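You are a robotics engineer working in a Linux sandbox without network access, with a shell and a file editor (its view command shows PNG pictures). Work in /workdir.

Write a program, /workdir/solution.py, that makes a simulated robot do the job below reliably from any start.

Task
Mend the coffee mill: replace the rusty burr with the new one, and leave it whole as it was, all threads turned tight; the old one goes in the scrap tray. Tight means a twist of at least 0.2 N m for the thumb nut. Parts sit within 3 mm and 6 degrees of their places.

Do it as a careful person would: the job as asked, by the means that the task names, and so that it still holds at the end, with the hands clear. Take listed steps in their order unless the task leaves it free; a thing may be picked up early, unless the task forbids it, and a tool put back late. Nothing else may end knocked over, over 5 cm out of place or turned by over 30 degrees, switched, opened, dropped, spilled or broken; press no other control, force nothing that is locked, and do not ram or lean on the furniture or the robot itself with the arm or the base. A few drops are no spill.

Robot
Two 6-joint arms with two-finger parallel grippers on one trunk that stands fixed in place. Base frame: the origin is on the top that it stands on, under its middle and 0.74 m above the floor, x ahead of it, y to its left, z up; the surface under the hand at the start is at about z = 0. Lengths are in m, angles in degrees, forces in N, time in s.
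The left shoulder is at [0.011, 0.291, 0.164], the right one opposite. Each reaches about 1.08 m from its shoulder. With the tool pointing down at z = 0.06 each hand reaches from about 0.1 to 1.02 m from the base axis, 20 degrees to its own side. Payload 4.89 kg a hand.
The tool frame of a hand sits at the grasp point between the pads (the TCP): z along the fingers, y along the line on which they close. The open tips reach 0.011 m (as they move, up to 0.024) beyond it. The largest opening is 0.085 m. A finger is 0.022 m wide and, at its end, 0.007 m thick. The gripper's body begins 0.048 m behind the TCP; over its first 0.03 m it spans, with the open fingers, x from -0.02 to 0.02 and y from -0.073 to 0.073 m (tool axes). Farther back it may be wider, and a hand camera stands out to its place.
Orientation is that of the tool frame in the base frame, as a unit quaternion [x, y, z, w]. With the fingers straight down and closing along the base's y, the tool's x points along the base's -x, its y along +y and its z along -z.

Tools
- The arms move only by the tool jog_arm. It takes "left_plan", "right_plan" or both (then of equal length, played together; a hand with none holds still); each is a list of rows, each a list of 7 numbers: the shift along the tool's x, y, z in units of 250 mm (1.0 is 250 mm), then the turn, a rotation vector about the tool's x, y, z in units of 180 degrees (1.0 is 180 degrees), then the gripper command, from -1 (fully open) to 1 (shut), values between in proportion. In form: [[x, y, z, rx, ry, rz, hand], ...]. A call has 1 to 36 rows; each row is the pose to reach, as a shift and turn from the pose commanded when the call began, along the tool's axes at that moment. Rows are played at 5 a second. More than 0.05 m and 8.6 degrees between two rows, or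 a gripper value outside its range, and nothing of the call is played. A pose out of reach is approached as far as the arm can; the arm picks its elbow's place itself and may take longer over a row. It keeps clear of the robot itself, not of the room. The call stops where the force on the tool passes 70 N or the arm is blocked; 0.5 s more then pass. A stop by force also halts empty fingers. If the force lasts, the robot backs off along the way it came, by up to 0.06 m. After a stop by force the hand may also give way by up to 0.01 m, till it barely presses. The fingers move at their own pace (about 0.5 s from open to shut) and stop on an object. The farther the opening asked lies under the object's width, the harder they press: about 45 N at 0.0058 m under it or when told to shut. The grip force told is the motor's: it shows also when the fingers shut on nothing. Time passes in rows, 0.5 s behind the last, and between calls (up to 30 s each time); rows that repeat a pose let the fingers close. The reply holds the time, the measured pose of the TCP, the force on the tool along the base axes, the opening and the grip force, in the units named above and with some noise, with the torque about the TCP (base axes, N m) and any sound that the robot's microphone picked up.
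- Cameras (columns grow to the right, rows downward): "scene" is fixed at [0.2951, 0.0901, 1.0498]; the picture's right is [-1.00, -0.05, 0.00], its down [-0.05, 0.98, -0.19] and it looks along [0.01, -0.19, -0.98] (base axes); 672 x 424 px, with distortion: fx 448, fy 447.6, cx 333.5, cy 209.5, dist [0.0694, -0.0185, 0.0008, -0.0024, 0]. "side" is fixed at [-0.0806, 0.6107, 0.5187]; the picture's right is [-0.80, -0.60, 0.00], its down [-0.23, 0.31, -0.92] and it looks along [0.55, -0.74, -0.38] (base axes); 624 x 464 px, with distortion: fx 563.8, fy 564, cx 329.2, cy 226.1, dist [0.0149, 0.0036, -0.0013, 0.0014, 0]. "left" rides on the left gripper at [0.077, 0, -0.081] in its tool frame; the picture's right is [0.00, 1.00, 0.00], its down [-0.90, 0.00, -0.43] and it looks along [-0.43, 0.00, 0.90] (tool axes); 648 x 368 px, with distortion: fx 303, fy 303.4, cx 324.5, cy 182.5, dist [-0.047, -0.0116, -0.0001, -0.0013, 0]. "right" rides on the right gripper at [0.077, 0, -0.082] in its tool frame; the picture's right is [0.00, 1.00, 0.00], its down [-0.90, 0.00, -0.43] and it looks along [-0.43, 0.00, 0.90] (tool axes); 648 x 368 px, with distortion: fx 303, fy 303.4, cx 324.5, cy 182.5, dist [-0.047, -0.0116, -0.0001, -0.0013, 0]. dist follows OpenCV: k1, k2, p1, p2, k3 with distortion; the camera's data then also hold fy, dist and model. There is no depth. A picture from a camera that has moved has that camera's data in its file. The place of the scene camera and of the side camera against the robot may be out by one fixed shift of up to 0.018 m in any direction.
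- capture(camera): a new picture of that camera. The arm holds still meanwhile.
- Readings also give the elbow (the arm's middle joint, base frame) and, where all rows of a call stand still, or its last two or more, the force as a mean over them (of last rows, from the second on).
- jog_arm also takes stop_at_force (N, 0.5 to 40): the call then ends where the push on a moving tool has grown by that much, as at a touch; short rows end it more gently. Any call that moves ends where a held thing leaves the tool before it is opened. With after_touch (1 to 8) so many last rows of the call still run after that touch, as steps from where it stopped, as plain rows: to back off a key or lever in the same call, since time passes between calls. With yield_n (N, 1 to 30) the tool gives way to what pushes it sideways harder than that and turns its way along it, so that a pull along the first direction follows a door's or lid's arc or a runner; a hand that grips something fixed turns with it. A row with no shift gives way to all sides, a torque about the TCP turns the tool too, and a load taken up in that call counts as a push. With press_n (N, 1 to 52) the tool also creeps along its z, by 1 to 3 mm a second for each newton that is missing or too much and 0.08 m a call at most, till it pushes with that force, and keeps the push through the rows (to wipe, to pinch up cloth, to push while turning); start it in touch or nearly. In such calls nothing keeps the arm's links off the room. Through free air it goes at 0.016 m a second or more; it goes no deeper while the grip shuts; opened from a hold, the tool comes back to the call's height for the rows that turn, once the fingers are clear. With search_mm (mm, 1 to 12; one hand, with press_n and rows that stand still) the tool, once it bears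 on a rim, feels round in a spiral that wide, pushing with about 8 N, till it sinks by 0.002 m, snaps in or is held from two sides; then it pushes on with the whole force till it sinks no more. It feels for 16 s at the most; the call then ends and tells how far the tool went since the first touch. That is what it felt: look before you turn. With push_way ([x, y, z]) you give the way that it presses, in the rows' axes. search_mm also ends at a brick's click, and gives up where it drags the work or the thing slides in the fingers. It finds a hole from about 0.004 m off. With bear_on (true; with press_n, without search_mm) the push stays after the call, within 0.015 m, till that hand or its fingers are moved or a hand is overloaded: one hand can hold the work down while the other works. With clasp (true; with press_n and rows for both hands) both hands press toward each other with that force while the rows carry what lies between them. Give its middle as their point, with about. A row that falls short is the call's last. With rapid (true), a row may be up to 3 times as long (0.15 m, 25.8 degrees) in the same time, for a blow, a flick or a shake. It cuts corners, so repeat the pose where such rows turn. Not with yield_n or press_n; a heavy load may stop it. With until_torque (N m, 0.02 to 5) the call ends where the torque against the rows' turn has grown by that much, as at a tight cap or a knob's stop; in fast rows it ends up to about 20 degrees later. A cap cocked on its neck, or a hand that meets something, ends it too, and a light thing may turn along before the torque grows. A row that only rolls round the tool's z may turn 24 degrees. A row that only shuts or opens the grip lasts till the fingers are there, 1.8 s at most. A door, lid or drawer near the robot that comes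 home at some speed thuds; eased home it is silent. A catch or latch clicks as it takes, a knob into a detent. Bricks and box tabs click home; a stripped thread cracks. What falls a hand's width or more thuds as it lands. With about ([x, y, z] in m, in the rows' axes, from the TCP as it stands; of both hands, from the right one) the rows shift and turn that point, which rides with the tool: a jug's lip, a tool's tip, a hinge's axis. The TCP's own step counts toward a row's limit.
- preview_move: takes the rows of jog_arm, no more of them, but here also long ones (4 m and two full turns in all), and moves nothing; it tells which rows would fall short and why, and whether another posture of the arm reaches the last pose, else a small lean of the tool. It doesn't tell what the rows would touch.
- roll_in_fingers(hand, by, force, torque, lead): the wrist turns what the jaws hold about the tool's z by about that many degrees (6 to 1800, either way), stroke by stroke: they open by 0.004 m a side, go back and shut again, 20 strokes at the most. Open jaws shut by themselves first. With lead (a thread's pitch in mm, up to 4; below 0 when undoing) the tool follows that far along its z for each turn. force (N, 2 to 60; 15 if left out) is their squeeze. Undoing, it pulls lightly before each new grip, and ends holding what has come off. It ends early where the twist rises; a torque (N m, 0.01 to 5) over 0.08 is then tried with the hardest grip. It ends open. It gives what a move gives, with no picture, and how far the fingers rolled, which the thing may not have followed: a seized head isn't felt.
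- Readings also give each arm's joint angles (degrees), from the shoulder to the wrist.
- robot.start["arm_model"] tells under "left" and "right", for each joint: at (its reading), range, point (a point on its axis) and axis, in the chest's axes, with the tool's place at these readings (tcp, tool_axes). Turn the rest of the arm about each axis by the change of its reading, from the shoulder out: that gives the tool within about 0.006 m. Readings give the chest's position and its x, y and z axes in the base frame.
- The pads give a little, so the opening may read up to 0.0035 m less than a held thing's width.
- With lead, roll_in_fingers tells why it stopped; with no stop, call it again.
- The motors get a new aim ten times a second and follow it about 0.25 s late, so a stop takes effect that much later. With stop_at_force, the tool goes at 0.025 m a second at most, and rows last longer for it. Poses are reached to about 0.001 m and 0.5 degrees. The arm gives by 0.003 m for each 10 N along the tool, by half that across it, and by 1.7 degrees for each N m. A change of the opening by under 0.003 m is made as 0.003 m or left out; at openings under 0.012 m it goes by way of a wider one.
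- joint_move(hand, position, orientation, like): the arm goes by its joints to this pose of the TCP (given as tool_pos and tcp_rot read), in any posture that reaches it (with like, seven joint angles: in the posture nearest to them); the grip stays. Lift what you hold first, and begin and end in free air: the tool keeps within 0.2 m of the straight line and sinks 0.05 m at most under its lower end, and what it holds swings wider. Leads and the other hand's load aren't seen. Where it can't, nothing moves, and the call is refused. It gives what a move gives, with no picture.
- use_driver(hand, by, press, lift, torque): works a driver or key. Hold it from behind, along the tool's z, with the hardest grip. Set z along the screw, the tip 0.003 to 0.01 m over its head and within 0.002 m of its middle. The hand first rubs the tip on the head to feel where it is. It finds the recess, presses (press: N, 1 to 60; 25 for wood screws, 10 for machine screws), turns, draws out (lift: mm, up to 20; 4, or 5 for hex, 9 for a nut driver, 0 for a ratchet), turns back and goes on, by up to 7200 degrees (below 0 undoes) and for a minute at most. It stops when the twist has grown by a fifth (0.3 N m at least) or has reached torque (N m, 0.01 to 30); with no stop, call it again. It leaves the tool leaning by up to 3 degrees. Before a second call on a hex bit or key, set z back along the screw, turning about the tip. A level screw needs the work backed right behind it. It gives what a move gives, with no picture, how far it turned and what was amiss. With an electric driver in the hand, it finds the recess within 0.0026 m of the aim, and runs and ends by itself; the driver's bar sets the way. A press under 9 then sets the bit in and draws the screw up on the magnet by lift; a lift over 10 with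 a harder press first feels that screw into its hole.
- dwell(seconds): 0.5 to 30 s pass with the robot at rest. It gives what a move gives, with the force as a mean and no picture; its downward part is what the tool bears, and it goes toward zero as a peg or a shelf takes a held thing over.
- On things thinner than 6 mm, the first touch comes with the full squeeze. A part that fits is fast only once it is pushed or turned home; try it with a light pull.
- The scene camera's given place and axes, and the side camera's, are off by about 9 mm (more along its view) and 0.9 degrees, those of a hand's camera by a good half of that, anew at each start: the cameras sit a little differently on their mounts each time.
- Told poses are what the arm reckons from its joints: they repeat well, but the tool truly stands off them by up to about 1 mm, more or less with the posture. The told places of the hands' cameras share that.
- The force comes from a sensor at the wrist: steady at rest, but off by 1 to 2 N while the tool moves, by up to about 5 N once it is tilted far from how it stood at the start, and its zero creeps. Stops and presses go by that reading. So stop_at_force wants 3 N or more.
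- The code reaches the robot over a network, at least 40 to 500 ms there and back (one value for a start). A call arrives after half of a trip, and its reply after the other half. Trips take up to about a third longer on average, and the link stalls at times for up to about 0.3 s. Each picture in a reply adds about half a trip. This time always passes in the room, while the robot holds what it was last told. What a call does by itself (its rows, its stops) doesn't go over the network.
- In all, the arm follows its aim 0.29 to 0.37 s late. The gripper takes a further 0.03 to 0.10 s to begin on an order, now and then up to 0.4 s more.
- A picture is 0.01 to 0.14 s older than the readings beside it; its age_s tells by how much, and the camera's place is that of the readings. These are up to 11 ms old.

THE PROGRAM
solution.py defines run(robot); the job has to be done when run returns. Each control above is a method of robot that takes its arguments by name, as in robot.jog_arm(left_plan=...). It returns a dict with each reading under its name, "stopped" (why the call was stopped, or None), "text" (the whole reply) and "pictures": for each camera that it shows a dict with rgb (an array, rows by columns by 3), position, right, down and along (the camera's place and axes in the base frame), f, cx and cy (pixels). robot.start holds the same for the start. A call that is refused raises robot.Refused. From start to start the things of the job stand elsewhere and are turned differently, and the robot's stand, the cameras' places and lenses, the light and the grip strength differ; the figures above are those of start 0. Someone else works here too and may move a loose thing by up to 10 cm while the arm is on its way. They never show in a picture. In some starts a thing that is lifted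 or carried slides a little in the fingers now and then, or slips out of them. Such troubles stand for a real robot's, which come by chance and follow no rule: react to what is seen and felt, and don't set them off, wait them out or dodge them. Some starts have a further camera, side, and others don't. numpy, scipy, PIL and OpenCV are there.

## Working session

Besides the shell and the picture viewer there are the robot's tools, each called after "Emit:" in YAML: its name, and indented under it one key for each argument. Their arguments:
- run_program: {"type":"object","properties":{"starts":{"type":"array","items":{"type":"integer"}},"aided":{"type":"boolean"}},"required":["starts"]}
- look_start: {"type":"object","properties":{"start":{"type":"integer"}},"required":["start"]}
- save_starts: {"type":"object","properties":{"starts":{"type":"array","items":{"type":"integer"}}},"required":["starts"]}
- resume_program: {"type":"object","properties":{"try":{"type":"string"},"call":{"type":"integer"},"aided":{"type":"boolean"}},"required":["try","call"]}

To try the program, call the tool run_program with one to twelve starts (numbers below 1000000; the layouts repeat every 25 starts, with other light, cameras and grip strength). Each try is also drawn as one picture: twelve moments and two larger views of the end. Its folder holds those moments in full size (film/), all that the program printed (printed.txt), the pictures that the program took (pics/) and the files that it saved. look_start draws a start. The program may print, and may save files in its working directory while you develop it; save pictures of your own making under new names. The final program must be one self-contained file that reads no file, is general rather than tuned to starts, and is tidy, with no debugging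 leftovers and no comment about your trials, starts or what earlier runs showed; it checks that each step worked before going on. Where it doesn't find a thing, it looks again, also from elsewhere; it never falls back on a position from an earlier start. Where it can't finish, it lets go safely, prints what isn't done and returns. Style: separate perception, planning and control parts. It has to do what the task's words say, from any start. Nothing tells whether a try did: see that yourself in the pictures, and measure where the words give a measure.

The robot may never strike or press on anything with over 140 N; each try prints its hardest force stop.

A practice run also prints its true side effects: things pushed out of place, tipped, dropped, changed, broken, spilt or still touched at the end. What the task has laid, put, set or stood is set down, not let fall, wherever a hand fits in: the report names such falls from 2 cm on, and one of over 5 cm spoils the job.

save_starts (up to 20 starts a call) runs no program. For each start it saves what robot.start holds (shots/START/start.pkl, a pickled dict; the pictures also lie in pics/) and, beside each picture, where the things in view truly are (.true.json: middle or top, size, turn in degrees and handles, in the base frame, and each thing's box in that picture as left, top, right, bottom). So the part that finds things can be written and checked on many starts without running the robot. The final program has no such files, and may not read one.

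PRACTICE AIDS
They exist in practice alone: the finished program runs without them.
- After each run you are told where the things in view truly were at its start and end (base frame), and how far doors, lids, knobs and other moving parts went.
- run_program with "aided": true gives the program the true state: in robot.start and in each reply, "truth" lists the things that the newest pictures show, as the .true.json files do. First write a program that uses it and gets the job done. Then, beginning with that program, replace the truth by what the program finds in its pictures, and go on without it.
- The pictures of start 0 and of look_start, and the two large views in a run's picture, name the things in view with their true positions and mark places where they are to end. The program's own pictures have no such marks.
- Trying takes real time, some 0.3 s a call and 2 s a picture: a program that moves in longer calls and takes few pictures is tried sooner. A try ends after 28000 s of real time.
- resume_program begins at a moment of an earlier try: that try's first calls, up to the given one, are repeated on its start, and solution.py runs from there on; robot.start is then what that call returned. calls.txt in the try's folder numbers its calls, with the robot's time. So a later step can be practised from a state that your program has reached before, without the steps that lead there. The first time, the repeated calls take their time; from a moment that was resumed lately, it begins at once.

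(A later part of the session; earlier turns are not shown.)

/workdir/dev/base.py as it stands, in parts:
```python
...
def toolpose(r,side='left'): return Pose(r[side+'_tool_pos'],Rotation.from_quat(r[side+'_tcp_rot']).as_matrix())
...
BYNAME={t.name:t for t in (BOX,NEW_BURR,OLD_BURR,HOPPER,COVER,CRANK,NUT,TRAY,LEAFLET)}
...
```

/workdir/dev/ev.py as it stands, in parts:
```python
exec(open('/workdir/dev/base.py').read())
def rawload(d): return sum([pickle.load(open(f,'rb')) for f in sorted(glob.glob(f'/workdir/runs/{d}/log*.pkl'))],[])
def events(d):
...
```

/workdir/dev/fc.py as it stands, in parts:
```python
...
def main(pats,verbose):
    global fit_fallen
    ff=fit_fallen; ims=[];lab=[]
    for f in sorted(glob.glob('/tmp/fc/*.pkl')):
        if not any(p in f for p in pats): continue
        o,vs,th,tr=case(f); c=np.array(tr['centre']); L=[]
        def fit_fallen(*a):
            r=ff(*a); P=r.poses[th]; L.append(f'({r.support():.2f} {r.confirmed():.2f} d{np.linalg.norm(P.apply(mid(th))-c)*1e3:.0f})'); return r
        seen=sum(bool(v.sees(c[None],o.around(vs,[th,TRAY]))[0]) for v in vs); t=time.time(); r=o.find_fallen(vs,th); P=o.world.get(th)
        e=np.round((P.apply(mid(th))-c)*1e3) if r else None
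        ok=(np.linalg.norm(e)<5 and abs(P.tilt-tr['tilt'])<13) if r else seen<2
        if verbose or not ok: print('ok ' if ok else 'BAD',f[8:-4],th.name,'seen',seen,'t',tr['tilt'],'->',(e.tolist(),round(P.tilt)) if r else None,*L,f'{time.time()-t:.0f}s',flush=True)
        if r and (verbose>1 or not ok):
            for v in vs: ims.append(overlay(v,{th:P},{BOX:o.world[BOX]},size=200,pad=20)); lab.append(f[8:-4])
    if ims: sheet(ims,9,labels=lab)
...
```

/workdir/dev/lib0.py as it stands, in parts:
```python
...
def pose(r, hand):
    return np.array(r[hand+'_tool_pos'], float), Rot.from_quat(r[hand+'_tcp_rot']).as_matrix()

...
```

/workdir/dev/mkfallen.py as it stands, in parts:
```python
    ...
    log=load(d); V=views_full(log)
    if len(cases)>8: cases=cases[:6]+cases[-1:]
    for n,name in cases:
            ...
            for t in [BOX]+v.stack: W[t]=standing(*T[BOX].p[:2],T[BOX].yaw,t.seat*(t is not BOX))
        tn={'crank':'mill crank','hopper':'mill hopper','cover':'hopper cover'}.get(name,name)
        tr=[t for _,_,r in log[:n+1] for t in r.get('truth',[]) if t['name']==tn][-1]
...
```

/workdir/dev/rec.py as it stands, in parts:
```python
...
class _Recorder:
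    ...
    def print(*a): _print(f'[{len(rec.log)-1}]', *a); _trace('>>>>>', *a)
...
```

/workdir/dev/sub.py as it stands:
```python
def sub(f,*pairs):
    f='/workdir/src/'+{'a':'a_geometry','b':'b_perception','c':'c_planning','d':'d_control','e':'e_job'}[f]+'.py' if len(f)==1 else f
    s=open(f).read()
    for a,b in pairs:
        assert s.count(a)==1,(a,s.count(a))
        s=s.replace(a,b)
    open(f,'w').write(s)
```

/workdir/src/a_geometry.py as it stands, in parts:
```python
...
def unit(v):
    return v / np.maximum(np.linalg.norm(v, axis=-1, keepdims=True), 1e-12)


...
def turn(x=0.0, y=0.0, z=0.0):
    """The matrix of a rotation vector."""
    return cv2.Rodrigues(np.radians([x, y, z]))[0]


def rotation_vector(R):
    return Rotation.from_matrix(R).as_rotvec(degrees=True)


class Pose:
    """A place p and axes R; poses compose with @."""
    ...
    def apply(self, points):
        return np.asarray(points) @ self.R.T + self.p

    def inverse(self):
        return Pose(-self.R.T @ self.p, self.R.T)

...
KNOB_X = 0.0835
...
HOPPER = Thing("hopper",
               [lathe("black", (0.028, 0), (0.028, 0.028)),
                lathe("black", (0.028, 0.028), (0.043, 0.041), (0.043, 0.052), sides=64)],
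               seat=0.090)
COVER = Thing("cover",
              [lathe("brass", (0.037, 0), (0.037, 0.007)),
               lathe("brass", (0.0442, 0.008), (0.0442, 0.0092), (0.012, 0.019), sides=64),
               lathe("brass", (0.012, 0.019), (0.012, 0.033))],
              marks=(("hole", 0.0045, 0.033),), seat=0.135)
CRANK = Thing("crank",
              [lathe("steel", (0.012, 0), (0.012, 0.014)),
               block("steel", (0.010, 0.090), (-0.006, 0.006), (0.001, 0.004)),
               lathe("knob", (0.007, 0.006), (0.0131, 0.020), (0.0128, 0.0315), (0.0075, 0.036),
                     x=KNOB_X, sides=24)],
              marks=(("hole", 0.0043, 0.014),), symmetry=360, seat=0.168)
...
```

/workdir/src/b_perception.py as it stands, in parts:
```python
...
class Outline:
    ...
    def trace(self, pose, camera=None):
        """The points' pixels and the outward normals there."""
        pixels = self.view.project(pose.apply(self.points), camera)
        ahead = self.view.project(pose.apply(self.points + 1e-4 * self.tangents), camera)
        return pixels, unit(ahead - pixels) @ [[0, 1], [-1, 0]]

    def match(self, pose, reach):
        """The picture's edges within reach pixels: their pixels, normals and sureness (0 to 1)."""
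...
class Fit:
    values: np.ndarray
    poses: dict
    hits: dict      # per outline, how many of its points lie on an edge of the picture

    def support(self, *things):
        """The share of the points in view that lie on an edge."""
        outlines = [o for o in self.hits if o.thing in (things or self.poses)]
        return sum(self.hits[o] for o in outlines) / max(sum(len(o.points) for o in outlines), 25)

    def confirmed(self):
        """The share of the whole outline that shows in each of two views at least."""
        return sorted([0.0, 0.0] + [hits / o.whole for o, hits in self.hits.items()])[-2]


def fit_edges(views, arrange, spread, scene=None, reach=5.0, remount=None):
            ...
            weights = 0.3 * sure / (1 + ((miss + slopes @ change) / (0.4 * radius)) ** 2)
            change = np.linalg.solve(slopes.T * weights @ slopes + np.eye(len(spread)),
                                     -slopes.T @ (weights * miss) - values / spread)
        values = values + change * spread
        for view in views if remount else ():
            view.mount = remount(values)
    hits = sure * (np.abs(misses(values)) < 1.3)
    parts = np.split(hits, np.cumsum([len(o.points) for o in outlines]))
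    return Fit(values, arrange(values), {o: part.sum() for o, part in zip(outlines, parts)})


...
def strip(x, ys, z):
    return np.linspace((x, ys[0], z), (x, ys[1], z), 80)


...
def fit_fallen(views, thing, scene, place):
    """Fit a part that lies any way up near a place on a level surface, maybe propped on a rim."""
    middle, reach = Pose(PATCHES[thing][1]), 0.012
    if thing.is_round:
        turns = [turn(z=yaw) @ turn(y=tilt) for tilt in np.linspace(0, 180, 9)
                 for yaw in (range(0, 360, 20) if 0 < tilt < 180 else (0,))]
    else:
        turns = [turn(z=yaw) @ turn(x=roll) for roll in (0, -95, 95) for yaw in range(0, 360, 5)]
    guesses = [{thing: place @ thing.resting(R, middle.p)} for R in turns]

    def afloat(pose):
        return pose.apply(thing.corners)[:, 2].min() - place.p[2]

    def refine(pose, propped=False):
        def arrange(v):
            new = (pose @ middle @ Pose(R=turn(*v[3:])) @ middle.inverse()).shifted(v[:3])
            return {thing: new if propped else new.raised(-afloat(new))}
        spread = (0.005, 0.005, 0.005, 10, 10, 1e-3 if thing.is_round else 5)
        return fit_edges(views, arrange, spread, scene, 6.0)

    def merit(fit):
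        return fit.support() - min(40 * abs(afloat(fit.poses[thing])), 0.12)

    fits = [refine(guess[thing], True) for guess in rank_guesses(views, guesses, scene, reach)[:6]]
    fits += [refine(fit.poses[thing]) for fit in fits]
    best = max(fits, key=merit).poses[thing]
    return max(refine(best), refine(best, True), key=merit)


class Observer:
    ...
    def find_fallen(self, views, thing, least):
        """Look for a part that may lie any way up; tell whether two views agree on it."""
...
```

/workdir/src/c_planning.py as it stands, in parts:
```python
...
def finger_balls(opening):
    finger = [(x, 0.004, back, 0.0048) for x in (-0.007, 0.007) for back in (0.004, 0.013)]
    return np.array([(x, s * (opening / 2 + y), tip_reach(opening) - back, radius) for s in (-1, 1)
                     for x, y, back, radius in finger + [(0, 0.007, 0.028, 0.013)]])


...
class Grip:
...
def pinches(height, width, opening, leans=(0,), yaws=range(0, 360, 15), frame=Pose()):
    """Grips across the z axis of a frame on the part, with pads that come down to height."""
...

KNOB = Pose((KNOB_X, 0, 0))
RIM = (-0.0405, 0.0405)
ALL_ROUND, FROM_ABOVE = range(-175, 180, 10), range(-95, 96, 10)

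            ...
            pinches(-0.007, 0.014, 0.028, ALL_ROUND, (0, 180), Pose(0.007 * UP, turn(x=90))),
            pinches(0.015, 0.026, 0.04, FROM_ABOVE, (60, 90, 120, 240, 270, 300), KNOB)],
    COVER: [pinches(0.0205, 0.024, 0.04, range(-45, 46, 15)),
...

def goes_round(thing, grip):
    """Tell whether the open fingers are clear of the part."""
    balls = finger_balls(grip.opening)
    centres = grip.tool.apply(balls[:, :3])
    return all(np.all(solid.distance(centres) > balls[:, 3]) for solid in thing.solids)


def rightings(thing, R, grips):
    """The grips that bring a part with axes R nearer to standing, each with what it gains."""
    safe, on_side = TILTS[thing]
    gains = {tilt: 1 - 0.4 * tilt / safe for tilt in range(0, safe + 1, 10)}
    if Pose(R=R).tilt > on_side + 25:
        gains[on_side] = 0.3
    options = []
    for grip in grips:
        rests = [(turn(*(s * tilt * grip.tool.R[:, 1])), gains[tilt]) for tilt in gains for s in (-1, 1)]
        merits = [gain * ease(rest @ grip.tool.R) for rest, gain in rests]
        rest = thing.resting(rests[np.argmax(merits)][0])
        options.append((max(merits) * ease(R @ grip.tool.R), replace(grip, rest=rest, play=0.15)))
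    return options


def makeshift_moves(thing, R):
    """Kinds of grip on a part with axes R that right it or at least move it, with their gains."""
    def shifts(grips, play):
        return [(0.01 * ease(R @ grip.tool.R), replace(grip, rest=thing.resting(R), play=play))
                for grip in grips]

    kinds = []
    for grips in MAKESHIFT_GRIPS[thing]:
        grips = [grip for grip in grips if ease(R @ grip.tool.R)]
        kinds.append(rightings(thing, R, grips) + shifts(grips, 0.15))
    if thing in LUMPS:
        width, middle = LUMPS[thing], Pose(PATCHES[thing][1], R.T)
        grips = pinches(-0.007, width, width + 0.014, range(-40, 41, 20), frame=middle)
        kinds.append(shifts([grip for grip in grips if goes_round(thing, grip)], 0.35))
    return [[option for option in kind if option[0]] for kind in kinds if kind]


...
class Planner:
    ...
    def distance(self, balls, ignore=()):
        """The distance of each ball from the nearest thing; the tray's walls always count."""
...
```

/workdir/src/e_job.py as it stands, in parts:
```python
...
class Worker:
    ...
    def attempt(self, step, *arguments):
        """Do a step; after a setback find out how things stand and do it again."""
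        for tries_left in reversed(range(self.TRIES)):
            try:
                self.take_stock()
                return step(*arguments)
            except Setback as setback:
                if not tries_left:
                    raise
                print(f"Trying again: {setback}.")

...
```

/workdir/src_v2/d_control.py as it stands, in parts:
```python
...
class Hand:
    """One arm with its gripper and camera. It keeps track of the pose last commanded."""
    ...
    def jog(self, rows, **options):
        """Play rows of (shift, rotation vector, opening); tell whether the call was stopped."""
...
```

```bash
cd /workdir && cat > dev/rv.py <<'E'
"""Recovery digest: rv.py runprefix"""
__name__='x'
exec(open('/workdir/dev/ev.py').read())
import re
TN={'crank':'mill crank','hopper':'mill hopper','cover':'hopper cover'}
def mid(th): return (th.corners.max(0)+th.corners.min(0))/2
for d in sorted(os.listdir('/workdir/runs')):
    if not any(d==a or (a.isdigit() and d.startswith(a)) for a in sys.argv[1:]): continue
    log=rawload(d); n=0; out=[]; prev=None; rep=0
    for l in open(f'/workdir/runs/{d}/trace.txt'):
        if l[0].isdigit(): n=int(l.split()[0])
        m=re.match(r'\s+(fallen|onshaft) (.*?) (True|False) (u\S+)( c\S+)?.* (\S+s)$',l); s=None
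        if m:
            tr=[t for _,_,r in log[:n+1] for t in r.get('truth',[]) if t['name']==TN.get(m[2],m[2])][-1]; c=np.array(tr['centre'])
            s=f"{m[1]} {m[2]} {c.tolist()} t{tr['tilt']}"
            if m[3]=='True':
                P=Pose(*log[n][2]['world'][m[2]]); s+=f" -> e{np.linalg.norm(P.apply(mid(BYNAME[m[2]]))-c)*1e3:.0f} t{P.tilt:.0f}{m[5] or ''}"
            else: s+=' NO'
        elif l.startswith('>>>>>') and 'slipped' not in l and 'mended' not in l: s=l[6:90].strip().replace('Trying again: ','~')
        if s:
            if s==prev: out[-1]+='+'
            else: out.append(f'{n} {s}')
            prev=s
    print(d); print('  '+'\n  '.join(out))
E
python3 dev/rv.py 018
```

```text
018_start25
  73 HARNESS drop cover [ 0.388 -0.049  0.259]
  81 fallen cover [0.287, 0.086, 0.028] t20 NO
  87 fallen cover [0.287, 0.086, 0.028] t20 -> e1 t19
  93 fallen cover [0.287, 0.086, 0.028] t20 -> e1 t20
  131 HARNESS drop rusty burr [ 0.373 -0.084  0.24 ]
  139 onshaft rusty burr [0.359, 0.038, 0.016] t118 NO
  145 fallen rusty burr [0.359, 0.038, 0.016] t118 -> e1 t120
  151 fallen rusty burr [0.359, 0.038, 0.016] t118 -> e1 t119
  168 fallen rusty burr [0.443, 0.195, 0.016] t118 -> e1 t119
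  185 fallen rusty burr [0.436, 0.179, 0.014] t0 -> e1 t0
  274 HARNESS drop thumb nut [0.5   0.028 0.163]
  283 fallen thumb nut [0.476, 0.038, 0.013] t90 -> e1 t96
  300 fallen thumb nut [0.47, 0.028, 0.011] t0 -> e1 t0
  346 ~the arm was stopped on its way.
018_start26
  42 HARNESS drop thumb nut [ 0.26 -0.06  0.24]
  50 fallen thumb nut [0.267, -0.054, 0.011] t0 -> e1 t0
  83 fallen cover [0.165, -0.149, 0.017] t0 -> e1 t0
  124 HARNESS drop new burr [ 0.355 -0.25   0.239]
  133 fallen new burr [0.253, -0.331, 0.014] t0 -> e1 t0+
  183 HARNESS drop cover [ 0.276 -0.165  0.33 ]
  191 fallen cover [0.083, -0.09, 0.017] t180 NO
  197 fallen cover [0.083, -0.09, 0.017] t180 -> e1 t179+
  216 fallen cover [0.077, -0.094, 0.017] t180 -> e1 t180
  232 fallen cover [0.168, -0.13, 0.02] t144 -> e1 t144
  249 fallen cover [0.529, 0.093, 0.017] t0 -> e1 t0
  319 ~the arm was stopped on its way.
018_start27
  42 HARNESS drop thumb nut [ 0.282 -0.028  0.24 ]
  50 fallen thumb nut [0.296, -0.026, 0.097] t0 -> e0 t0
  54 ~the thumb nut did not show where it was expected.
  62 fallen thumb nut [0.296, -0.026, 0.097] t0 -> e1 t0
  90 HARNESS drop crank [ 0.309 -0.069  0.24 ]
  98 onshaft crank [0.203, -0.367, 0.015] t74 NO
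  104 fallen crank [0.203, -0.367, 0.015] t74 -> e2 t73
  110 fallen crank [0.203, -0.367, 0.015] t74 NO
  116 fallen crank [0.203, -0.367, 0.015] t74 -> e310 t69
  122 fallen crank [0.203, -0.367, 0.015] t74 -> e2 t74
  141 fallen crank [0.41, 0.12, 0.019] t0 -> e1 t0
  168 HARNESS drop hopper [0.153 0.015 0.278]
  177 fallen hopper [0.155, -0.032, 0.036] t70 -> e1 t69
  193 fallen hopper [0.289, 0.087, 0.026] t0 -> e2 t0
  305 ~the arm was stopped on its way.
018_start31
  88 HARNESS drop hopper [ 0.341 -0.105  0.33 ]
  97 fallen hopper [0.342, 0.01, 0.026] t180 -> e1 t179+
  120 fallen hopper [0.371, 0.234, 0.035] t70 -> e2 t70
  137 fallen hopper [0.406, 0.235, 0.026] t0 -> e2 t0
  149 HARNESS drop rusty burr [ 0.281 -0.089  0.24 ]
  157 fallen rusty burr [0.366, -0.083, 0.016] t118 -> e1 t119
  163 fallen rusty burr [0.366, -0.083, 0.016] t118 -> e1 t118
  176 fallen rusty burr [0.328, 0.028, 0.016] t118 -> e1 t120+
  198 fallen rusty burr [0.148, -0.251, 0.016] t118 -> e1 t118
  216 fallen rusty burr [0.137, 0.061, 0.014] t0 -> e1 t0
  286 HARNESS drop crank [0.199 0.031 0.239]
  294 fallen crank [0.228, 0.083, 0.018] t179 NO
  300 fallen crank [0.228, 0.083, 0.018] t179 -> e14 t15
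  306 fallen crank [0.228, 0.083, 0.018] t179 NO
  312 fallen crank [0.228, 0.083, 0.018] t179 -> e274 t85
  319 fallen crank [0.228, 0.083, 0.018] t179 NO
  325 fallen crank [0.228, 0.083, 0.018] t179 -> e183 t69
  331 fallen crank [0.228, 0.083, 0.018] t179 NO
  337 fallen crank [0.228, 0.083, 0.018] t179 -> e283 t82
  343 fallen crank [0.228, 0.083, 0.018] t179 NO++
  361 fallen crank [0.228, 0.083, 0.018] t179 -> e7 t78
  367 fallen crank [0.228, 0.083, 0.018] t179 -> e82 t86
  371 ~the crank could not be reached: the fingers met something.
  377 fallen crank [0.228, 0.083, 0.018] t179 NO
  383 fallen crank [0.228, 0.083, 0.018] t179 -> e20 t106
  389 fallen crank [0.228, 0.083, 0.018] t179 NO+
  401 fallen crank [0.228, 0.083, 0.018] t179 -> e236 t71
  407 fallen crank [0.228, 0.083, 0.018] t179 NO
  413 fallen crank [0.228, 0.083, 0.018] t179 -> e284 t84
  419 fallen crank [0.228, 0.083, 0.018] t179 NO
  425 fallen crank [0.228, 0.083, 0.018] t179 -> e208 t107
  432 fallen crank [0.228, 0.083, 0.018] t179 NO+
  445 fallen crank [0.228, 0.083, 0.018] t179 -> e16 t112
  451 fallen crank [0.228, 0.083, 0.018] t179 NO
  451 Stopped: the crank is nowhere to be seen. Not done: put the crank on; turn the thumb
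018_start34
  42 HARNESS drop thumb nut [0.47  0.12  0.201]
  50 fallen thumb nut [0.48, 0.159, 0.013] t90 -> e1 t93
  56 fallen thumb nut [0.48, 0.159, 0.013] t90 -> e2 t92
  73 fallen thumb nut [0.47, 0.09, 0.011] t0 -> e1 t0
  86 HARNESS drop crank [ 0.359 -0.026  0.239]
  94 onshaft crank [0.147, -0.09, 0.015] t74 NO
  100 fallen crank [0.147, -0.09, 0.015] t74 -> e6 t89
  107 fallen crank [0.147, -0.09, 0.015] t74 -> e2 t87
  124 fallen crank [0.483, 0.175, 0.019] t0 -> e1 t0
  179 HARNESS drop new burr [ 0.271 -0.169  0.125]
  187 fallen new burr [0.283, -0.167, 0.014] t0 -> e2 t0
  285 ~the arm was stopped on its way.
018_start35
  87 HARNESS drop hopper [0.325 0.157 0.33 ]
  96 fallen hopper [0.335, 0.126, 0.026] t0 -> e2 t0+
  128 HARNESS drop new burr [0.259 0.089 0.12 ]
  136 fallen new burr [0.261, 0.095, 0.014] t0 -> e1 t0
  180 HARNESS drop cover [ 0.291 -0.     0.217]
  189 fallen cover [0.291, -0.01, 0.017] t0 -> e2 t0
  264 ~the arm was stopped on its way.
```

```bash
cd /workdir && sed -i 's/if len(cases)>8: cases=cases\[:6\]+cases\[-1:\]/if len(cases)>40: cases=cases[:6]+cases[-1:]/' dev/mkfallen.py && python3 dev/mkfallen.py 018 && cat > /tmp/s.py <<'E'
exec(open('/workdir/dev/sub.py').read())
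sub('/workdir/dev/fc.py',("r=o.find_fallen(vs,th);","r=o.find_fallen(vs,th,0.36);"))
E
python3 /tmp/s.py; export OMP_NUM_THREADS=1 OPENBLAS_NUM_THREADS=1; timeout 560 python3 dev/fc.py 2 018_31_312 018_31_367 018_31_325 018_27_116 2>&1 | cut -c1-250
```

```text
BAD 018_27_116 crank seen 3 t 74 -> ([66.0, 290.0, 86.0], 69) (0.56 0.11 d81) (0.37 0.40 d310) (0.23 0.14 d353) (0.32 0.33 d315) (0.28 0.23 d323) (0.28 0.09 d343) 31s
BAD 018_31_312 crank seen 0 t 179 -> ([42.0, -261.0, 71.0], 85) (0.44 0.43 d274) (0.29 0.14 d275) (0.42 0.12 d221) (0.34 0.21 d219) (0.32 0.07 d237) (0.26 0.27 d269) 28s
BAD 018_31_325 crank seen 3 t 179 -> ([138.0, -69.0, 98.0], 69) (0.40 0.34 d240) (0.50 0.29 d277) (0.41 0.14 d190) (0.36 0.38 d232) (0.39 0.00 d186) (0.37 0.38 d183) 26s
BAD 018_31_367 crank seen 3 t 179 -> ([-5.0, 82.0, 1.0], 86) (0.34 0.29 d1) (0.48 0.50 d82) (0.36 0.15 d137) (0.53 0.37 d144) (0.46 0.00 d184) (0.41 0.00 d189) 41s
```

View /tmp/m.png

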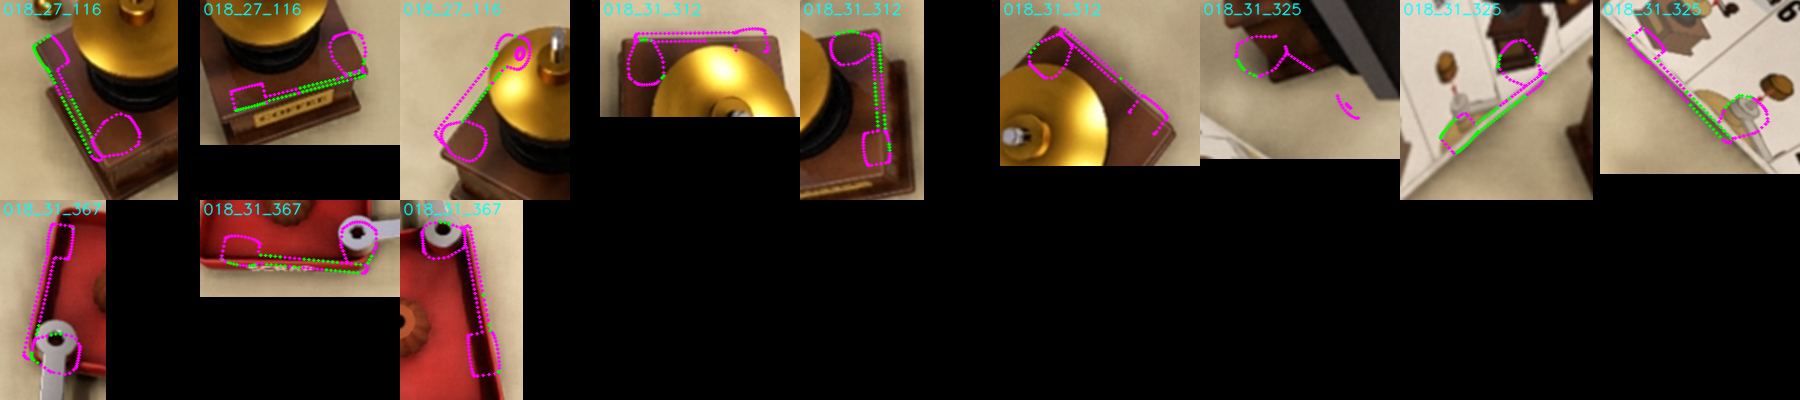

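```bash
cd /workdir && cat > /tmp/s.py <<'E'
exec(open('/workdir/dev/sub.py').read())
sub('b',("""    hits: dict      # per outline, how many of its points lie on an edge of the picture
""","""    hits: dict      # per outline, how surely each of its points lies on an edge of the picture
"""),
("""        outlines = [o for o in self.hits if o.thing in (things or self.poses)]
        return sum(self.hits[o] for o in outlines) / max(sum(len(o.points) for o in outlines), 25)
""","""        hits = [self.hits[o] for o in self.hits if o.thing in (things or self.poses)]
        return sum(map(np.sum, hits)) / max(sum(map(len, hits)), 25)
"""),
('''        """The share of the whole outline that shows in each of two views at least."""
        return sorted([0.0, 0.0] + [hits / o.whole for o, hits in self.hits.items()])[-2]
''','''        """The share of the whole outline that two views both show; a lone straight edge counts 0."""
        shares = [0.0, 0.0]
        for o, hits in self.hits.items():
            normals = o.trace(self.poses[o.thing])[1]
            shown, in_view = (abs(np.linalg.det(normals.T * w @ normals)) for w in (hits, 1.0))
            shares.append(np.sqrt(shown / (in_view + 1)) * len(hits) / o.whole)
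        return sorted(shares)[-2]
'''),
("{o: part.sum() for o, part in zip(outlines, parts)})","dict(zip(outlines, parts)))"),
("""        turns = [turn(z=yaw) @ turn(x=roll) for roll in (0, -95, 95) for yaw in range(0, 360, 5)]
""","""        turns = [turn(z=yaw) @ turn(y=pitch) @ turn(x=roll) for yaw in range(0, 360, 5)
                 for pitch, roll in ((0, 0), (0, -90), (0, 90), (0, 180), (-14, 180))]
"""))
s=open('/workdir/src/c_planning.py').read()
a=s.index('def goes_round'); b=s.index('def rightings'); g=s[a:b]; s=s[:a]+s[b:]
g='''def going_round(thing, grips):
    """Those of the grips in which the open fingers are clear of the part."""
    balls = finger_balls(grips[0].opening)
    return [grip for grip in grips
            if all(np.all(solid.distance(grip.tool.apply(balls[:, :3])) > balls[:, 3])
                   for solid in thing.solids)]


'''
s=s.replace('KNOB = Pose((KNOB_X, 0, 0))\n',g+'KNOB = Pose((KNOB_X, 0, 0))\n')
open('/workdir/src/c_planning.py','w').write(s)
sub('c',("shifts([grip for grip in grips if goes_round(thing, grip)], 0.35)","shifts(going_round(thing, grips), 0.35)"),
("            pinches(0.015, 0.026, 0.04, FROM_ABOVE, (60, 90, 120, 240, 270, 300), KNOB)],","            going_round(CRANK, pinches(0.0125, 0.026, 0.04, ALL_ROUND, ALONG_BAR, KNOB))],"),
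("ALL_ROUND, FROM_ABOVE = range(-175, 180, 10), range(-95, 96, 10)","ALL_ROUND = range(-175, 180, 10)\nALONG_BAR = (70, 90, 110, 250, 270, 290)"))
E
python3 /tmp/s.py; cat > /tmp/t.py <<'E'
exec(open('/workdir/dev/base.py').read())
for th,Rs in ((HOPPER,(160,180)),(COVER,(144,)),(CRANK,(74,102,180))):
    for t in Rs:
        R=turn(z=7)@(turn(y=t) if th is not CRANK else turn(x=t)); t0=time.time(); K=makeshift_moves(th,R); out=[]
        for k in K:
            g,grip=max(k,key=lambda o:o[0]); a=np.degrees(np.arcsin(np.clip((R@grip.tool.R)[2],-1,1))); b=np.degrees(np.arcsin(np.clip((grip.rest.R@grip.tool.R)[2],-1,1)))
            out.append(f'[{len(k)} {g:.2f} cam {a[0]:.0f}->{b[0]:.0f} rest {grip.rest.tilt:.0f} xz {grip.rest.R[2,0]:.2f}]')
        print(th.name,t,*out,f'{time.time()-t0:.1f}s')
E
python3 /tmp/t.py; export OMP_NUM_THREADS=1 OPENBLAS_NUM_THREADS=1; (python3 dev/fc.py 1 018_31 018_27 > /tmp/o1.txt 2>&1 &) ; (python3 dev/fc.py 1 012 014 015 016 017 018_25 018_26 018_34 018_35 > /tmp/o2.txt 2>&1 &); sleep 560; wc -l /tmp/o1.txt /tmp/o2.txt
```

```text
hopper 160 [560 0.23 cam 45->-20 rest 95 xz -1.00] 0.1s
hopper 180 [566 0.12 cam 55->-30 rest 95 xz -1.00] 0.1s
cover 144 [353 0.15 cam -39->55 rest 50 xz -0.77] 0.1s
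crank 74 [28 0.01 cam 5->5 rest 74 xz 0.00] [125 0.63 cam -19->45 rest 10 xz 0.00] [80 0.01 cam 0->0 rest 74 xz 0.00] 0.0s
crank 102 [28 0.01 cam 5->5 rest 102 xz 0.00] [91 0.26 cam -27->55 rest 20 xz 0.00] [70 0.01 cam 0->0 rest 102 xz 0.00] 0.0s
crank 180 [50 0.14 cam 55->-25 rest 100 xz 0.34] [68 0.01 cam 0->0 rest 180 xz 0.00] 0.0s
  24 /tmp/o1.txt
  48 /tmp/o2.txt
  72 total
```

```bash
cd /workdir && cat > /tmp/s.py <<'E'
exec(open('/workdir/dev/sub.py').read())
sub('c',("""        rests = [(turn(*(s * tilt * grip.tool.R[:, 1])), gains[tilt]) for tilt in gains for s in (-1, 1)]
""","""        axis = grip.tool.R[:, 1] if thing.is_round else unit(KNOB.p)
        rests = [(turn(*(s * tilt * axis)), gains[tilt]) for tilt in gains for s in (-1, 1)]
"""))
E
python3 /tmp/s.py; cat > /tmp/t.py <<'E'
__name__='x'
exec(open('/workdir/dev/ev.py').read())
for d,n in (('018_start34',285),('017_start102',210),('017_start116',217)):
    log=rawload(d)
    for k in (n-1,n,n+1):
        nm,kw,r=log[k]
        if nm=='jog_arm': print(d,k,len(kw['left_plan']),r['left_tool_pos'],r['left_joint angles'],r['stopped'],[l[:300] for l in r['text'].split('\n') if not l.startswith(('left_','right_','chest','time','left joints','right joints','head'))])
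    P=toolpose([r for nm,kw,r in log[:n] if nm=='jog_arm'][-1]); row=np.array(log[n][1]['left_plan'][-1]); print('aim',(P@Pose(row[:3]*.25)).p)
E
python3 /tmp/t.py
```

```text
018_start34 285 11 [0.1773, 0.2208, 0.3596] [24.2, -42.0, 0.0, 114.0, 72.1, 90.1, 26.4] None []
018_start34 286 3 [0.1871, 0.2285, 0.3608] [20.9, -42.2, 0.0, 113.8, 71.8, 90.1, 20.9] None []
aim [0.1764 0.2194 0.361 ]
017_start102 210 14 [0.0813, 0.2253, 0.3606] [40.5, -48.2, 0.0, 114.9, 66.6, 89.9, 42.4] None []
017_start102 211 3 [0.0935, 0.2342, 0.3606] [35.2, -49.4, 0.0, 115.0, 65.6, 90.3, 35.3] None []
aim [0.0806 0.2244 0.3616]
017_start116 217 12 [0.1622, 0.1235, 0.3591] [45.7, -28.6, 0.0, 109.2, 80.6, 89.9, 48.9] None []
017_start116 218 3 [0.1815, 0.1344, 0.3603] [41.3, -29.0, 0.0, 109.2, 80.1, 89.9, 41.5] None []
aim [0.1613 0.1229 0.3586]
```

```bash
cd /workdir && cat > /tmp/t.py <<'E'
__name__='x'
exec(open('/workdir/dev/ev.py').read())
class R: pass
for d in ('017_start102','017_start116'):
    log=rawload(d); rb=R(); rb.start=log[0][2]; h=Hand(rb,'left')
    for k,(nm,kw,r) in enumerate(log):
        if nm!='jog_arm' or 'left_plan' not in kw: continue
        rb.jog_arm=lambda **a: r; o={a:b for a,b in kw.items() if a!='left_plan'}
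        h.jog([(np.array(x[:3])*.25,np.array(x[3:6])*180,(1-x[6])/2*.085) for x in kw['left_plan']],**o)
        m=h.pose.inverse()@h.measured; a=rotation_vector(m.R)
        if k>len(log)-27 or (np.linalg.norm(a)>1.0 and 'stroke' not in r['chain']): print(k,'/'.join(r['chain'][-2:]),np.round(m.p*1e3,1),a.round(1),r['left_joint angles'][-1],r['left_ft_torque'][2],bool(r['stopped']))
E
python3 /tmp/t.py
```

```text
189 stroke/roll [-0.3 -0.3  0.2] [-0.1  0.4  0.2] 166.1 0.0 False
190 stroke/roll [0.3 0.2 0.1] [-0.3  0.2  0.2] -166.0 0.03 False
191 stroke/roll [-0.3 -0.3  0.2] [ 0.   0.2 -0.1] 166.3 0.0 False
192 stroke/roll [-0.4 -0.1  0.1] [-0.3 -0.   0.1] -166.2 0.03 False
193 stroke/roll [-0.3  0.1  0.3] [0.2 0.3 0.2] 166.1 0.0 False
194 stroke/roll [0. 0. 0.] [0. 0. 0.] -117.1 0.06 True
195 tighten_nut/roll [ 0.3  0.  -0.2] [-0.1  0.  -2.2] 2.3 0.0 False
196 tighten_nut/stand_still [0.3 0.  0. ] [-0.1  0.  -2.2] 2.1 -0.01 False
197 tighten_nut/set_opening [ 0.3  0.1 -0.2] [-0.1  0.  -2.2] 2.1 0.0 False
198 tighten_nut/roll [ 0.3  0.1 -0.2] [-0.1  0.1 -2.4] -1.5 0.26 False
199 tighten_nut/roll [ 0.3  0.1 -0.2] [ 0.1  0.2 -2.7] -5.2 0.29 False
200 tighten_nut/roll [ 0.3  0.1 -0.1] [-0.   0.2 -2.7] -9.4 0.3 False
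201 tighten_nut/roll [ 0.3  0.  -0.1] [-0.1  0.3 -2.7] -13.3 0.22 False
202 tighten_nut/roll [ 0.3  0.  -0.1] [-0.1  0.5 -2.6] -17.3 0.17 False
203 tighten_nut/roll [ 0.3  0.  -0.1] [-0.2  0.4 -2.2] -21.7 0.09 False
204 tighten_nut/roll [ 0.5  0.1 -0.1] [ 0.1  0.1 -2.2] -25.9 0.0 False
205 tighten_nut/roll [ 0.5  0.1 -0.1] [ 0.   0.2 -2.1] -29.9 -0.08 False
206 tighten_nut/roll [ 0.5  0.1 -0.1] [-0.   0.3 -2.8] -33.1 0.36 False
207 leave_nut/set_opening [ 0.5 -0.  -0.1] [-0.   0.3 -2.3] -33.7 -0.01 False
208 leave_nut/slide [ 0.2  0.1 -0.1] [-0.   0.3 -2.3] -33.7 -0.01 False
210 look_round/go_to_best [0. 0. 0.] [0. 0. 0.] 42.4 0.0 False
211 look_round/go_to_best [-0.3  0.2 -0.4] [-0.2 -0.1 -0.1] 35.3 0.0 False
213 withdraw/set_opening [-0.2  0.2 -0.4] [-0.2 -0.1 -0.1] 35.4 0.0 False
214 withdraw/go_to_best [-0.2  0.2 -0.4] [-0.2 -0.1 -0.1] 35.4 0.0 False
196 stroke/roll [ 0.5  0.2 -0. ] [ 0.   0.4 -0.4] 166.2 0.04 False
197 stroke/roll [-0.6 -0.2 -0.6] [ 0.1 -0.1 -0. ] -166.4 0.03 False
198 stroke/roll [ 0.3  0.6 -0.1] [-0.4  0.2 -0.6] 166.6 0.0 False
199 stroke/roll [ 1.6 -0.1 -0.5] [-0.2  0.4 -0.1] -166.6 0.03 False
200 stroke/roll [-0.2  0.4  0.1] [-0.2  0.4 -0.3] 166.2 0.01 False
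201 stroke/roll [-0.3  0.2 -0.1] [ 0.   0.1 -0.4] -165.7 0.02 False
202 stroke/roll [0.2 0.4 0.3] [-0.   0.3 -0.5] 166.1 0.01 False
203 stroke/roll [ 0.2 -0.1 -0.1] [-0.1  0.1 -0.2] -166.3 0.04 False
204 stroke/roll [-0.1  0.1  0.3] [-0.   0.1 -0.5] 166.2 0.01 False
205 stroke/roll [-0.  0. -0.] [-0.  -0.1 -0.5] -166.0 0.05 False
206 stroke/roll [0.2 0.1 0.3] [ 0.1  0.2 -0.4] 165.9 0.01 False
207 stroke/roll [0. 0. 0.] [0. 0. 0.] -90.2 0.07 True
208 tighten_nut/roll [ 0.1 -0.6  0.2] [-0.  -0.1 -3.5] 3.6 0.03 False
209 tighten_nut/stand_still [-0.1 -0.5  0.1] [ 0.1 -0.2 -3.6] 3.5 0.02 False
210 tighten_nut/set_opening [-0.2  0.1  0.1] [ 0.1 -0.2 -3.9] 3.8 0.17 False
211 tighten_nut/roll [-0.2  0.1  0.1] [ 0.1 -0.2 -3.9] -0.1 0.33 False
212 tighten_nut/roll [-0.2  0.1  0.1] [-0.  -0.1 -4.1] -4.0 0.34 False
213 tighten_nut/roll [-0.2  0.1  0.1] [-0.1 -0.1 -4.3] -7.9 0.45 False
214 leave_nut/set_opening [-0.2  0.   0.1] [ 0.  -0.2 -3.6] -8.4 0.02 False
215 leave_nut/slide [-0.2 -0.2  0.4] [ 0.  -0.2 -3.6] -8.4 -0.02 False
217 look_round/go_to_best [0. 0. 0.] [0. 0. 0.] 48.9 0.01 False
218 look_round/go_to_best [-0.2  0.3 -0.2] [-0.   0.1 -0.1] 41.5 0.0 False
220 withdraw/set_opening [-0.1  0.3 -0.2] [-0.   0.1 -0.1] 41.5 0.0 False
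221 withdraw/go_to_best [-0.1  0.3 -0.2] [-0.   0.1 -0.1] 41.5 0.0 False
```

```bash
cd /workdir; ls; ls dev src; wc -l src/*.py; echo; tail -30 /tmp/o1.txt; echo; grep -c . /tmp/o2.txt; grep BAD /tmp/o2.txt | head -20
```

```text
__pycache__
dev
pics
runs
shots
solution.py
src
src_v1
src_v2
start0
dev:
base.py
build.sh
dbg.py
drop.py
e1.py
e2.py
e3.py
e4.py
e5.py
e6.py
e7.py
ev.py
fake.py
fc.py
lib0.py
lib1.py
mkfallen.py
mont.py
p1.py
p2.py
p3.py
p4.py
rec.py
rv.py
sub.py
tk.py
tp.py
tp2.py
tr.sh
tri.py

src:
a_geometry.py
b_perception.py
c_planning.py
d_control.py
e_job.py
  281 src/a_geometry.py
  551 src/b_perception.py
  479 src/c_planning.py
  123 src/d_control.py
  632 src/e_job.py
 2066 total

ok  018_31_182 rusty burr seen 3 t 118 -> ([1.0, 0.0, 0.0], 120) (0.80 0.78 d1) 3s
ok  018_31_198 rusty burr seen 3 t 118 -> ([1.0, -0.0, -0.0], 118) (0.86 0.78 d1) 2s
ok  018_31_216 rusty burr seen 3 t 0 -> ([-0.0, 0.0, 1.0], 0) (0.86 0.86 d1) 3s
ok  018_31_294 crank seen 3 t 179 -> ([1.0, 0.0, 1.0], 177) (0.70 0.70 d1) (0.32 0.00 d200) (0.42 0.00 d229) (0.36 0.01 d245) (0.40 0.04 d239) (0.19 0.03 d183) 63s
ok  018_31_300 crank seen 3 t 179 -> ([-0.0, 0.0, 1.0], 178) (0.26 0.18 d256) (0.29 0.13 d272) (0.31 0.21 d205) (0.37 0.19 d210) (0.86 0.78 d1) 33s
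ok  018_31_306 crank seen 3 t 179 -> ([1.0, 0.0, 2.0], 179) (0.75 0.73 d2) 12s
ok  018_31_312 crank seen 0 t 179 -> None (0.31 0.25 d274) (0.27 0.10 d273) (0.40 0.01 d172) (0.32 0.18 d219) (0.33 0.06 d242) (0.25 0.15 d226) 35s
ok  018_31_319 crank seen 2 t 179 -> ([1.0, 1.0, -0.0], 178) (0.78 0.57 d1) (0.32 0.17 d216) (0.33 0.03 d344) (0.32 0.22 d220) (0.29 0.08 d220) (0.34 0.12 d341) 53s
BAD 018_31_325 crank seen 3 t 179 -> None (0.40 0.32 d240) (0.40 0.20 d206) (0.36 0.25 d206) (0.43 0.23 d236) (0.43 0.00 d191) (0.39 0.25 d183) 27s
ok  018_31_331 crank seen 2 t 179 -> ([0.0, 0.0, 1.0], 179) (0.73 0.67 d1) (0.45 0.09 d286) (0.43 0.21 d200) (0.33 0.01 d236) (0.32 0.08 d190) (0.34 0.18 d67) 43s
ok  018_31_337 crank seen 0 t 179 -> None (0.40 0.24 d286) (0.21 0.05 d303) (0.40 0.22 d283) (0.37 0.13 d279) (0.28 0.02 d262) (0.39 0.10 d283) 34s
ok  018_31_343 crank seen 1 t 179 -> None (0.86 0.32 d1) (0.30 0.23 d220) (0.18 0.09 d265) (0.22 0.14 d235) (0.27 0.09 d217) (0.25 0.09 d266) 66s
ok  018_31_349 crank seen 2 t 179 -> ([-1.0, 0.0, 3.0], 176) (0.78 0.64 d3) (0.47 0.07 d265) (0.43 0.01 d254) (0.41 0.04 d269) (0.39 0.00 d251) (0.34 0.10 d259) 23s
BAD 018_31_355 crank seen 3 t 179 -> None (0.34 0.09 d219) (0.43 0.21 d221) (0.33 0.24 d209) (0.51 0.16 d270) (0.43 0.22 d279) (0.33 0.32 d215) 25s
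ok  018_31_361 crank seen 2 t 179 -> ([-1.0, -1.0, -1.0], 178) (0.81 0.72 d2) 3s
ok  018_31_367 crank seen 3 t 179 -> ([0.0, -0.0, 1.0], 176) (0.76 0.73 d1) 8s
ok  018_31_377 crank seen 3 t 179 -> ([-0.0, -1.0, 4.0], 175) (0.14 0.03 d401) (0.70 0.64 d4) (0.41 0.40 d8) (0.34 0.35 d13) (0.40 0.00 d119) 34s
ok  018_31_383 crank seen 3 t 179 -> ([0.0, 0.0, 1.0], 178) (0.26 0.17 d231) (0.32 0.15 d266) (0.86 0.77 d1) 16s
ok  018_31_389 crank seen 3 t 179 -> ([0.0, -0.0, 1.0], 177) (0.24 0.11 d183) (0.36 0.13 d214) (0.34 0.07 d210) (0.25 0.04 d185) (0.34 0.03 d132) (0.68 0.54 d1) 55s
ok  018_31_395 crank seen 1 t 179 -> ([1.0, 0.0, -0.0], 178) (0.93 0.47 d1) (0.29 0.06 d335) (0.36 0.06 d296) (0.25 0.11 d280) (0.28 0.06 d283) (0.26 0.21 d230) 28s
BAD 018_31_401 crank seen 3 t 179 -> None (0.35 0.23 d228) (0.38 0.19 d206) (0.39 0.25 d206) (0.47 0.29 d236) (0.39 0.00 d192) (0.35 0.31 d186) 25s
ok  018_31_407 crank seen 1 t 179 -> ([0.0, 1.0, 0.0], 179) (0.83 0.50 d1) (0.24 0.00 d285) (0.24 0.05 d265) (0.29 0.01 d209) (0.24 0.07 d294) (0.46 0.36 d155) 60s
ok  018_31_413 crank seen 0 t 179 -> None (0.40 0.21 d285) (0.43 0.23 d284) (0.26 0.14 d301) (0.32 0.18 d286) (0.35 0.16 d288) 24s
ok  018_31_419 crank seen 1 t 179 -> None (0.85 0.36 d1) (0.25 0.12 d216) (0.19 0.15 d303) (0.32 0.00 d203) (0.20 0.07 d220) (0.19 0.11 d351) 59s
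ok  018_31_425 crank seen 2 t 179 -> ([-1.0, 0.0, 1.0], 178) (0.84 0.74 d2) 4s
ok  018_31_432 crank seen 3 t 179 -> ([0.0, 0.0, 1.0], 175) (0.35 0.14 d212) (0.23 0.13 d270) (0.34 0.13 d213) (0.66 0.71 d1) 45s
BAD 018_31_438 crank seen 3 t 179 -> None (0.30 0.09 d269) (0.25 0.02 d226) (0.28 0.05 d230) (0.27 0.03 d244) (0.32 0.10 d303) (0.42 0.11 d280) 29s
BAD 018_31_445 crank seen 2 t 179 -> None (0.70 0.30 d1) (0.40 0.32 d16) (0.44 0.16 d76) (0.43 0.18 d137) 15s
ok  018_31_451 crank seen 3 t 179 -> ([0.0, -0.0, 3.0], 177) (0.25 0.02 d230) (0.34 0.00 d201) (0.73 0.71 d3) 32s
ok  018_31_97 hopper seen 2 t 180 -> ([0.0, -0.0, 1.0], 179) (0.98 0.69 d1) (0.25 0.08 d184) (0.26 0.07 d197) (0.22 0.11 d167) (0.17 0.00 d123) (0.23 0.11 d174) 17s

84
BAD 012_4_116 new burr seen 3 t 90 -> ([1.0, 6.0, 4.0], 55) (0.46 0.43 d7) (0.37 0.08 d267) (0.33 0.19 d276) (0.37 0.33 d123) (0.43 0.33 d133) (0.27 0.10 d169) 11s
BAD 015_7_155 hopper seen 2 t 70 -> ([-0.0, 4.0, -3.0], 71) (0.69 0.44 d6) (0.35 0.12 d704) (0.38 0.22 d379) (0.30 0.21 d379) (0.24 0.00 d894) (0.80 0.00 d232) 8s
BAD 016_35_146 new burr seen 1 t 0 -> ([-8.0, 13.0, 4.0], 91) (0.67 0.41 d15) (0.39 0.20 d85) (0.37 0.21 d441) (0.25 0.13 d686) (0.31 0.03 d240) (0.30 0.18 d193) 7s
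BAD 017_24_182 crank seen 2 t 0 -> None (0.81 0.27 d1) (0.27 0.00 d262) (0.17 0.09 d222) (0.18 0.09 d209) (0.31 0.00 d267) (0.25 0.04 d260) 117s
BAD 018_26_191 cover seen 2 t 180 -> None (0.81 0.12 d10) (0.15 0.00 d264) (0.13 0.00 d271) (0.14 0.00 d256) (0.15 0.00 d252) 18s
BAD 018_34_100 crank seen 2 t 74 -> ([3.0, 5.0, -1.0], 89) (0.55 0.44 d6) (0.40 0.23 d222) (0.19 0.15 d242) (0.46 0.23 d213) (0.34 0.17 d222) (0.36 0.08 d374) 61s
```

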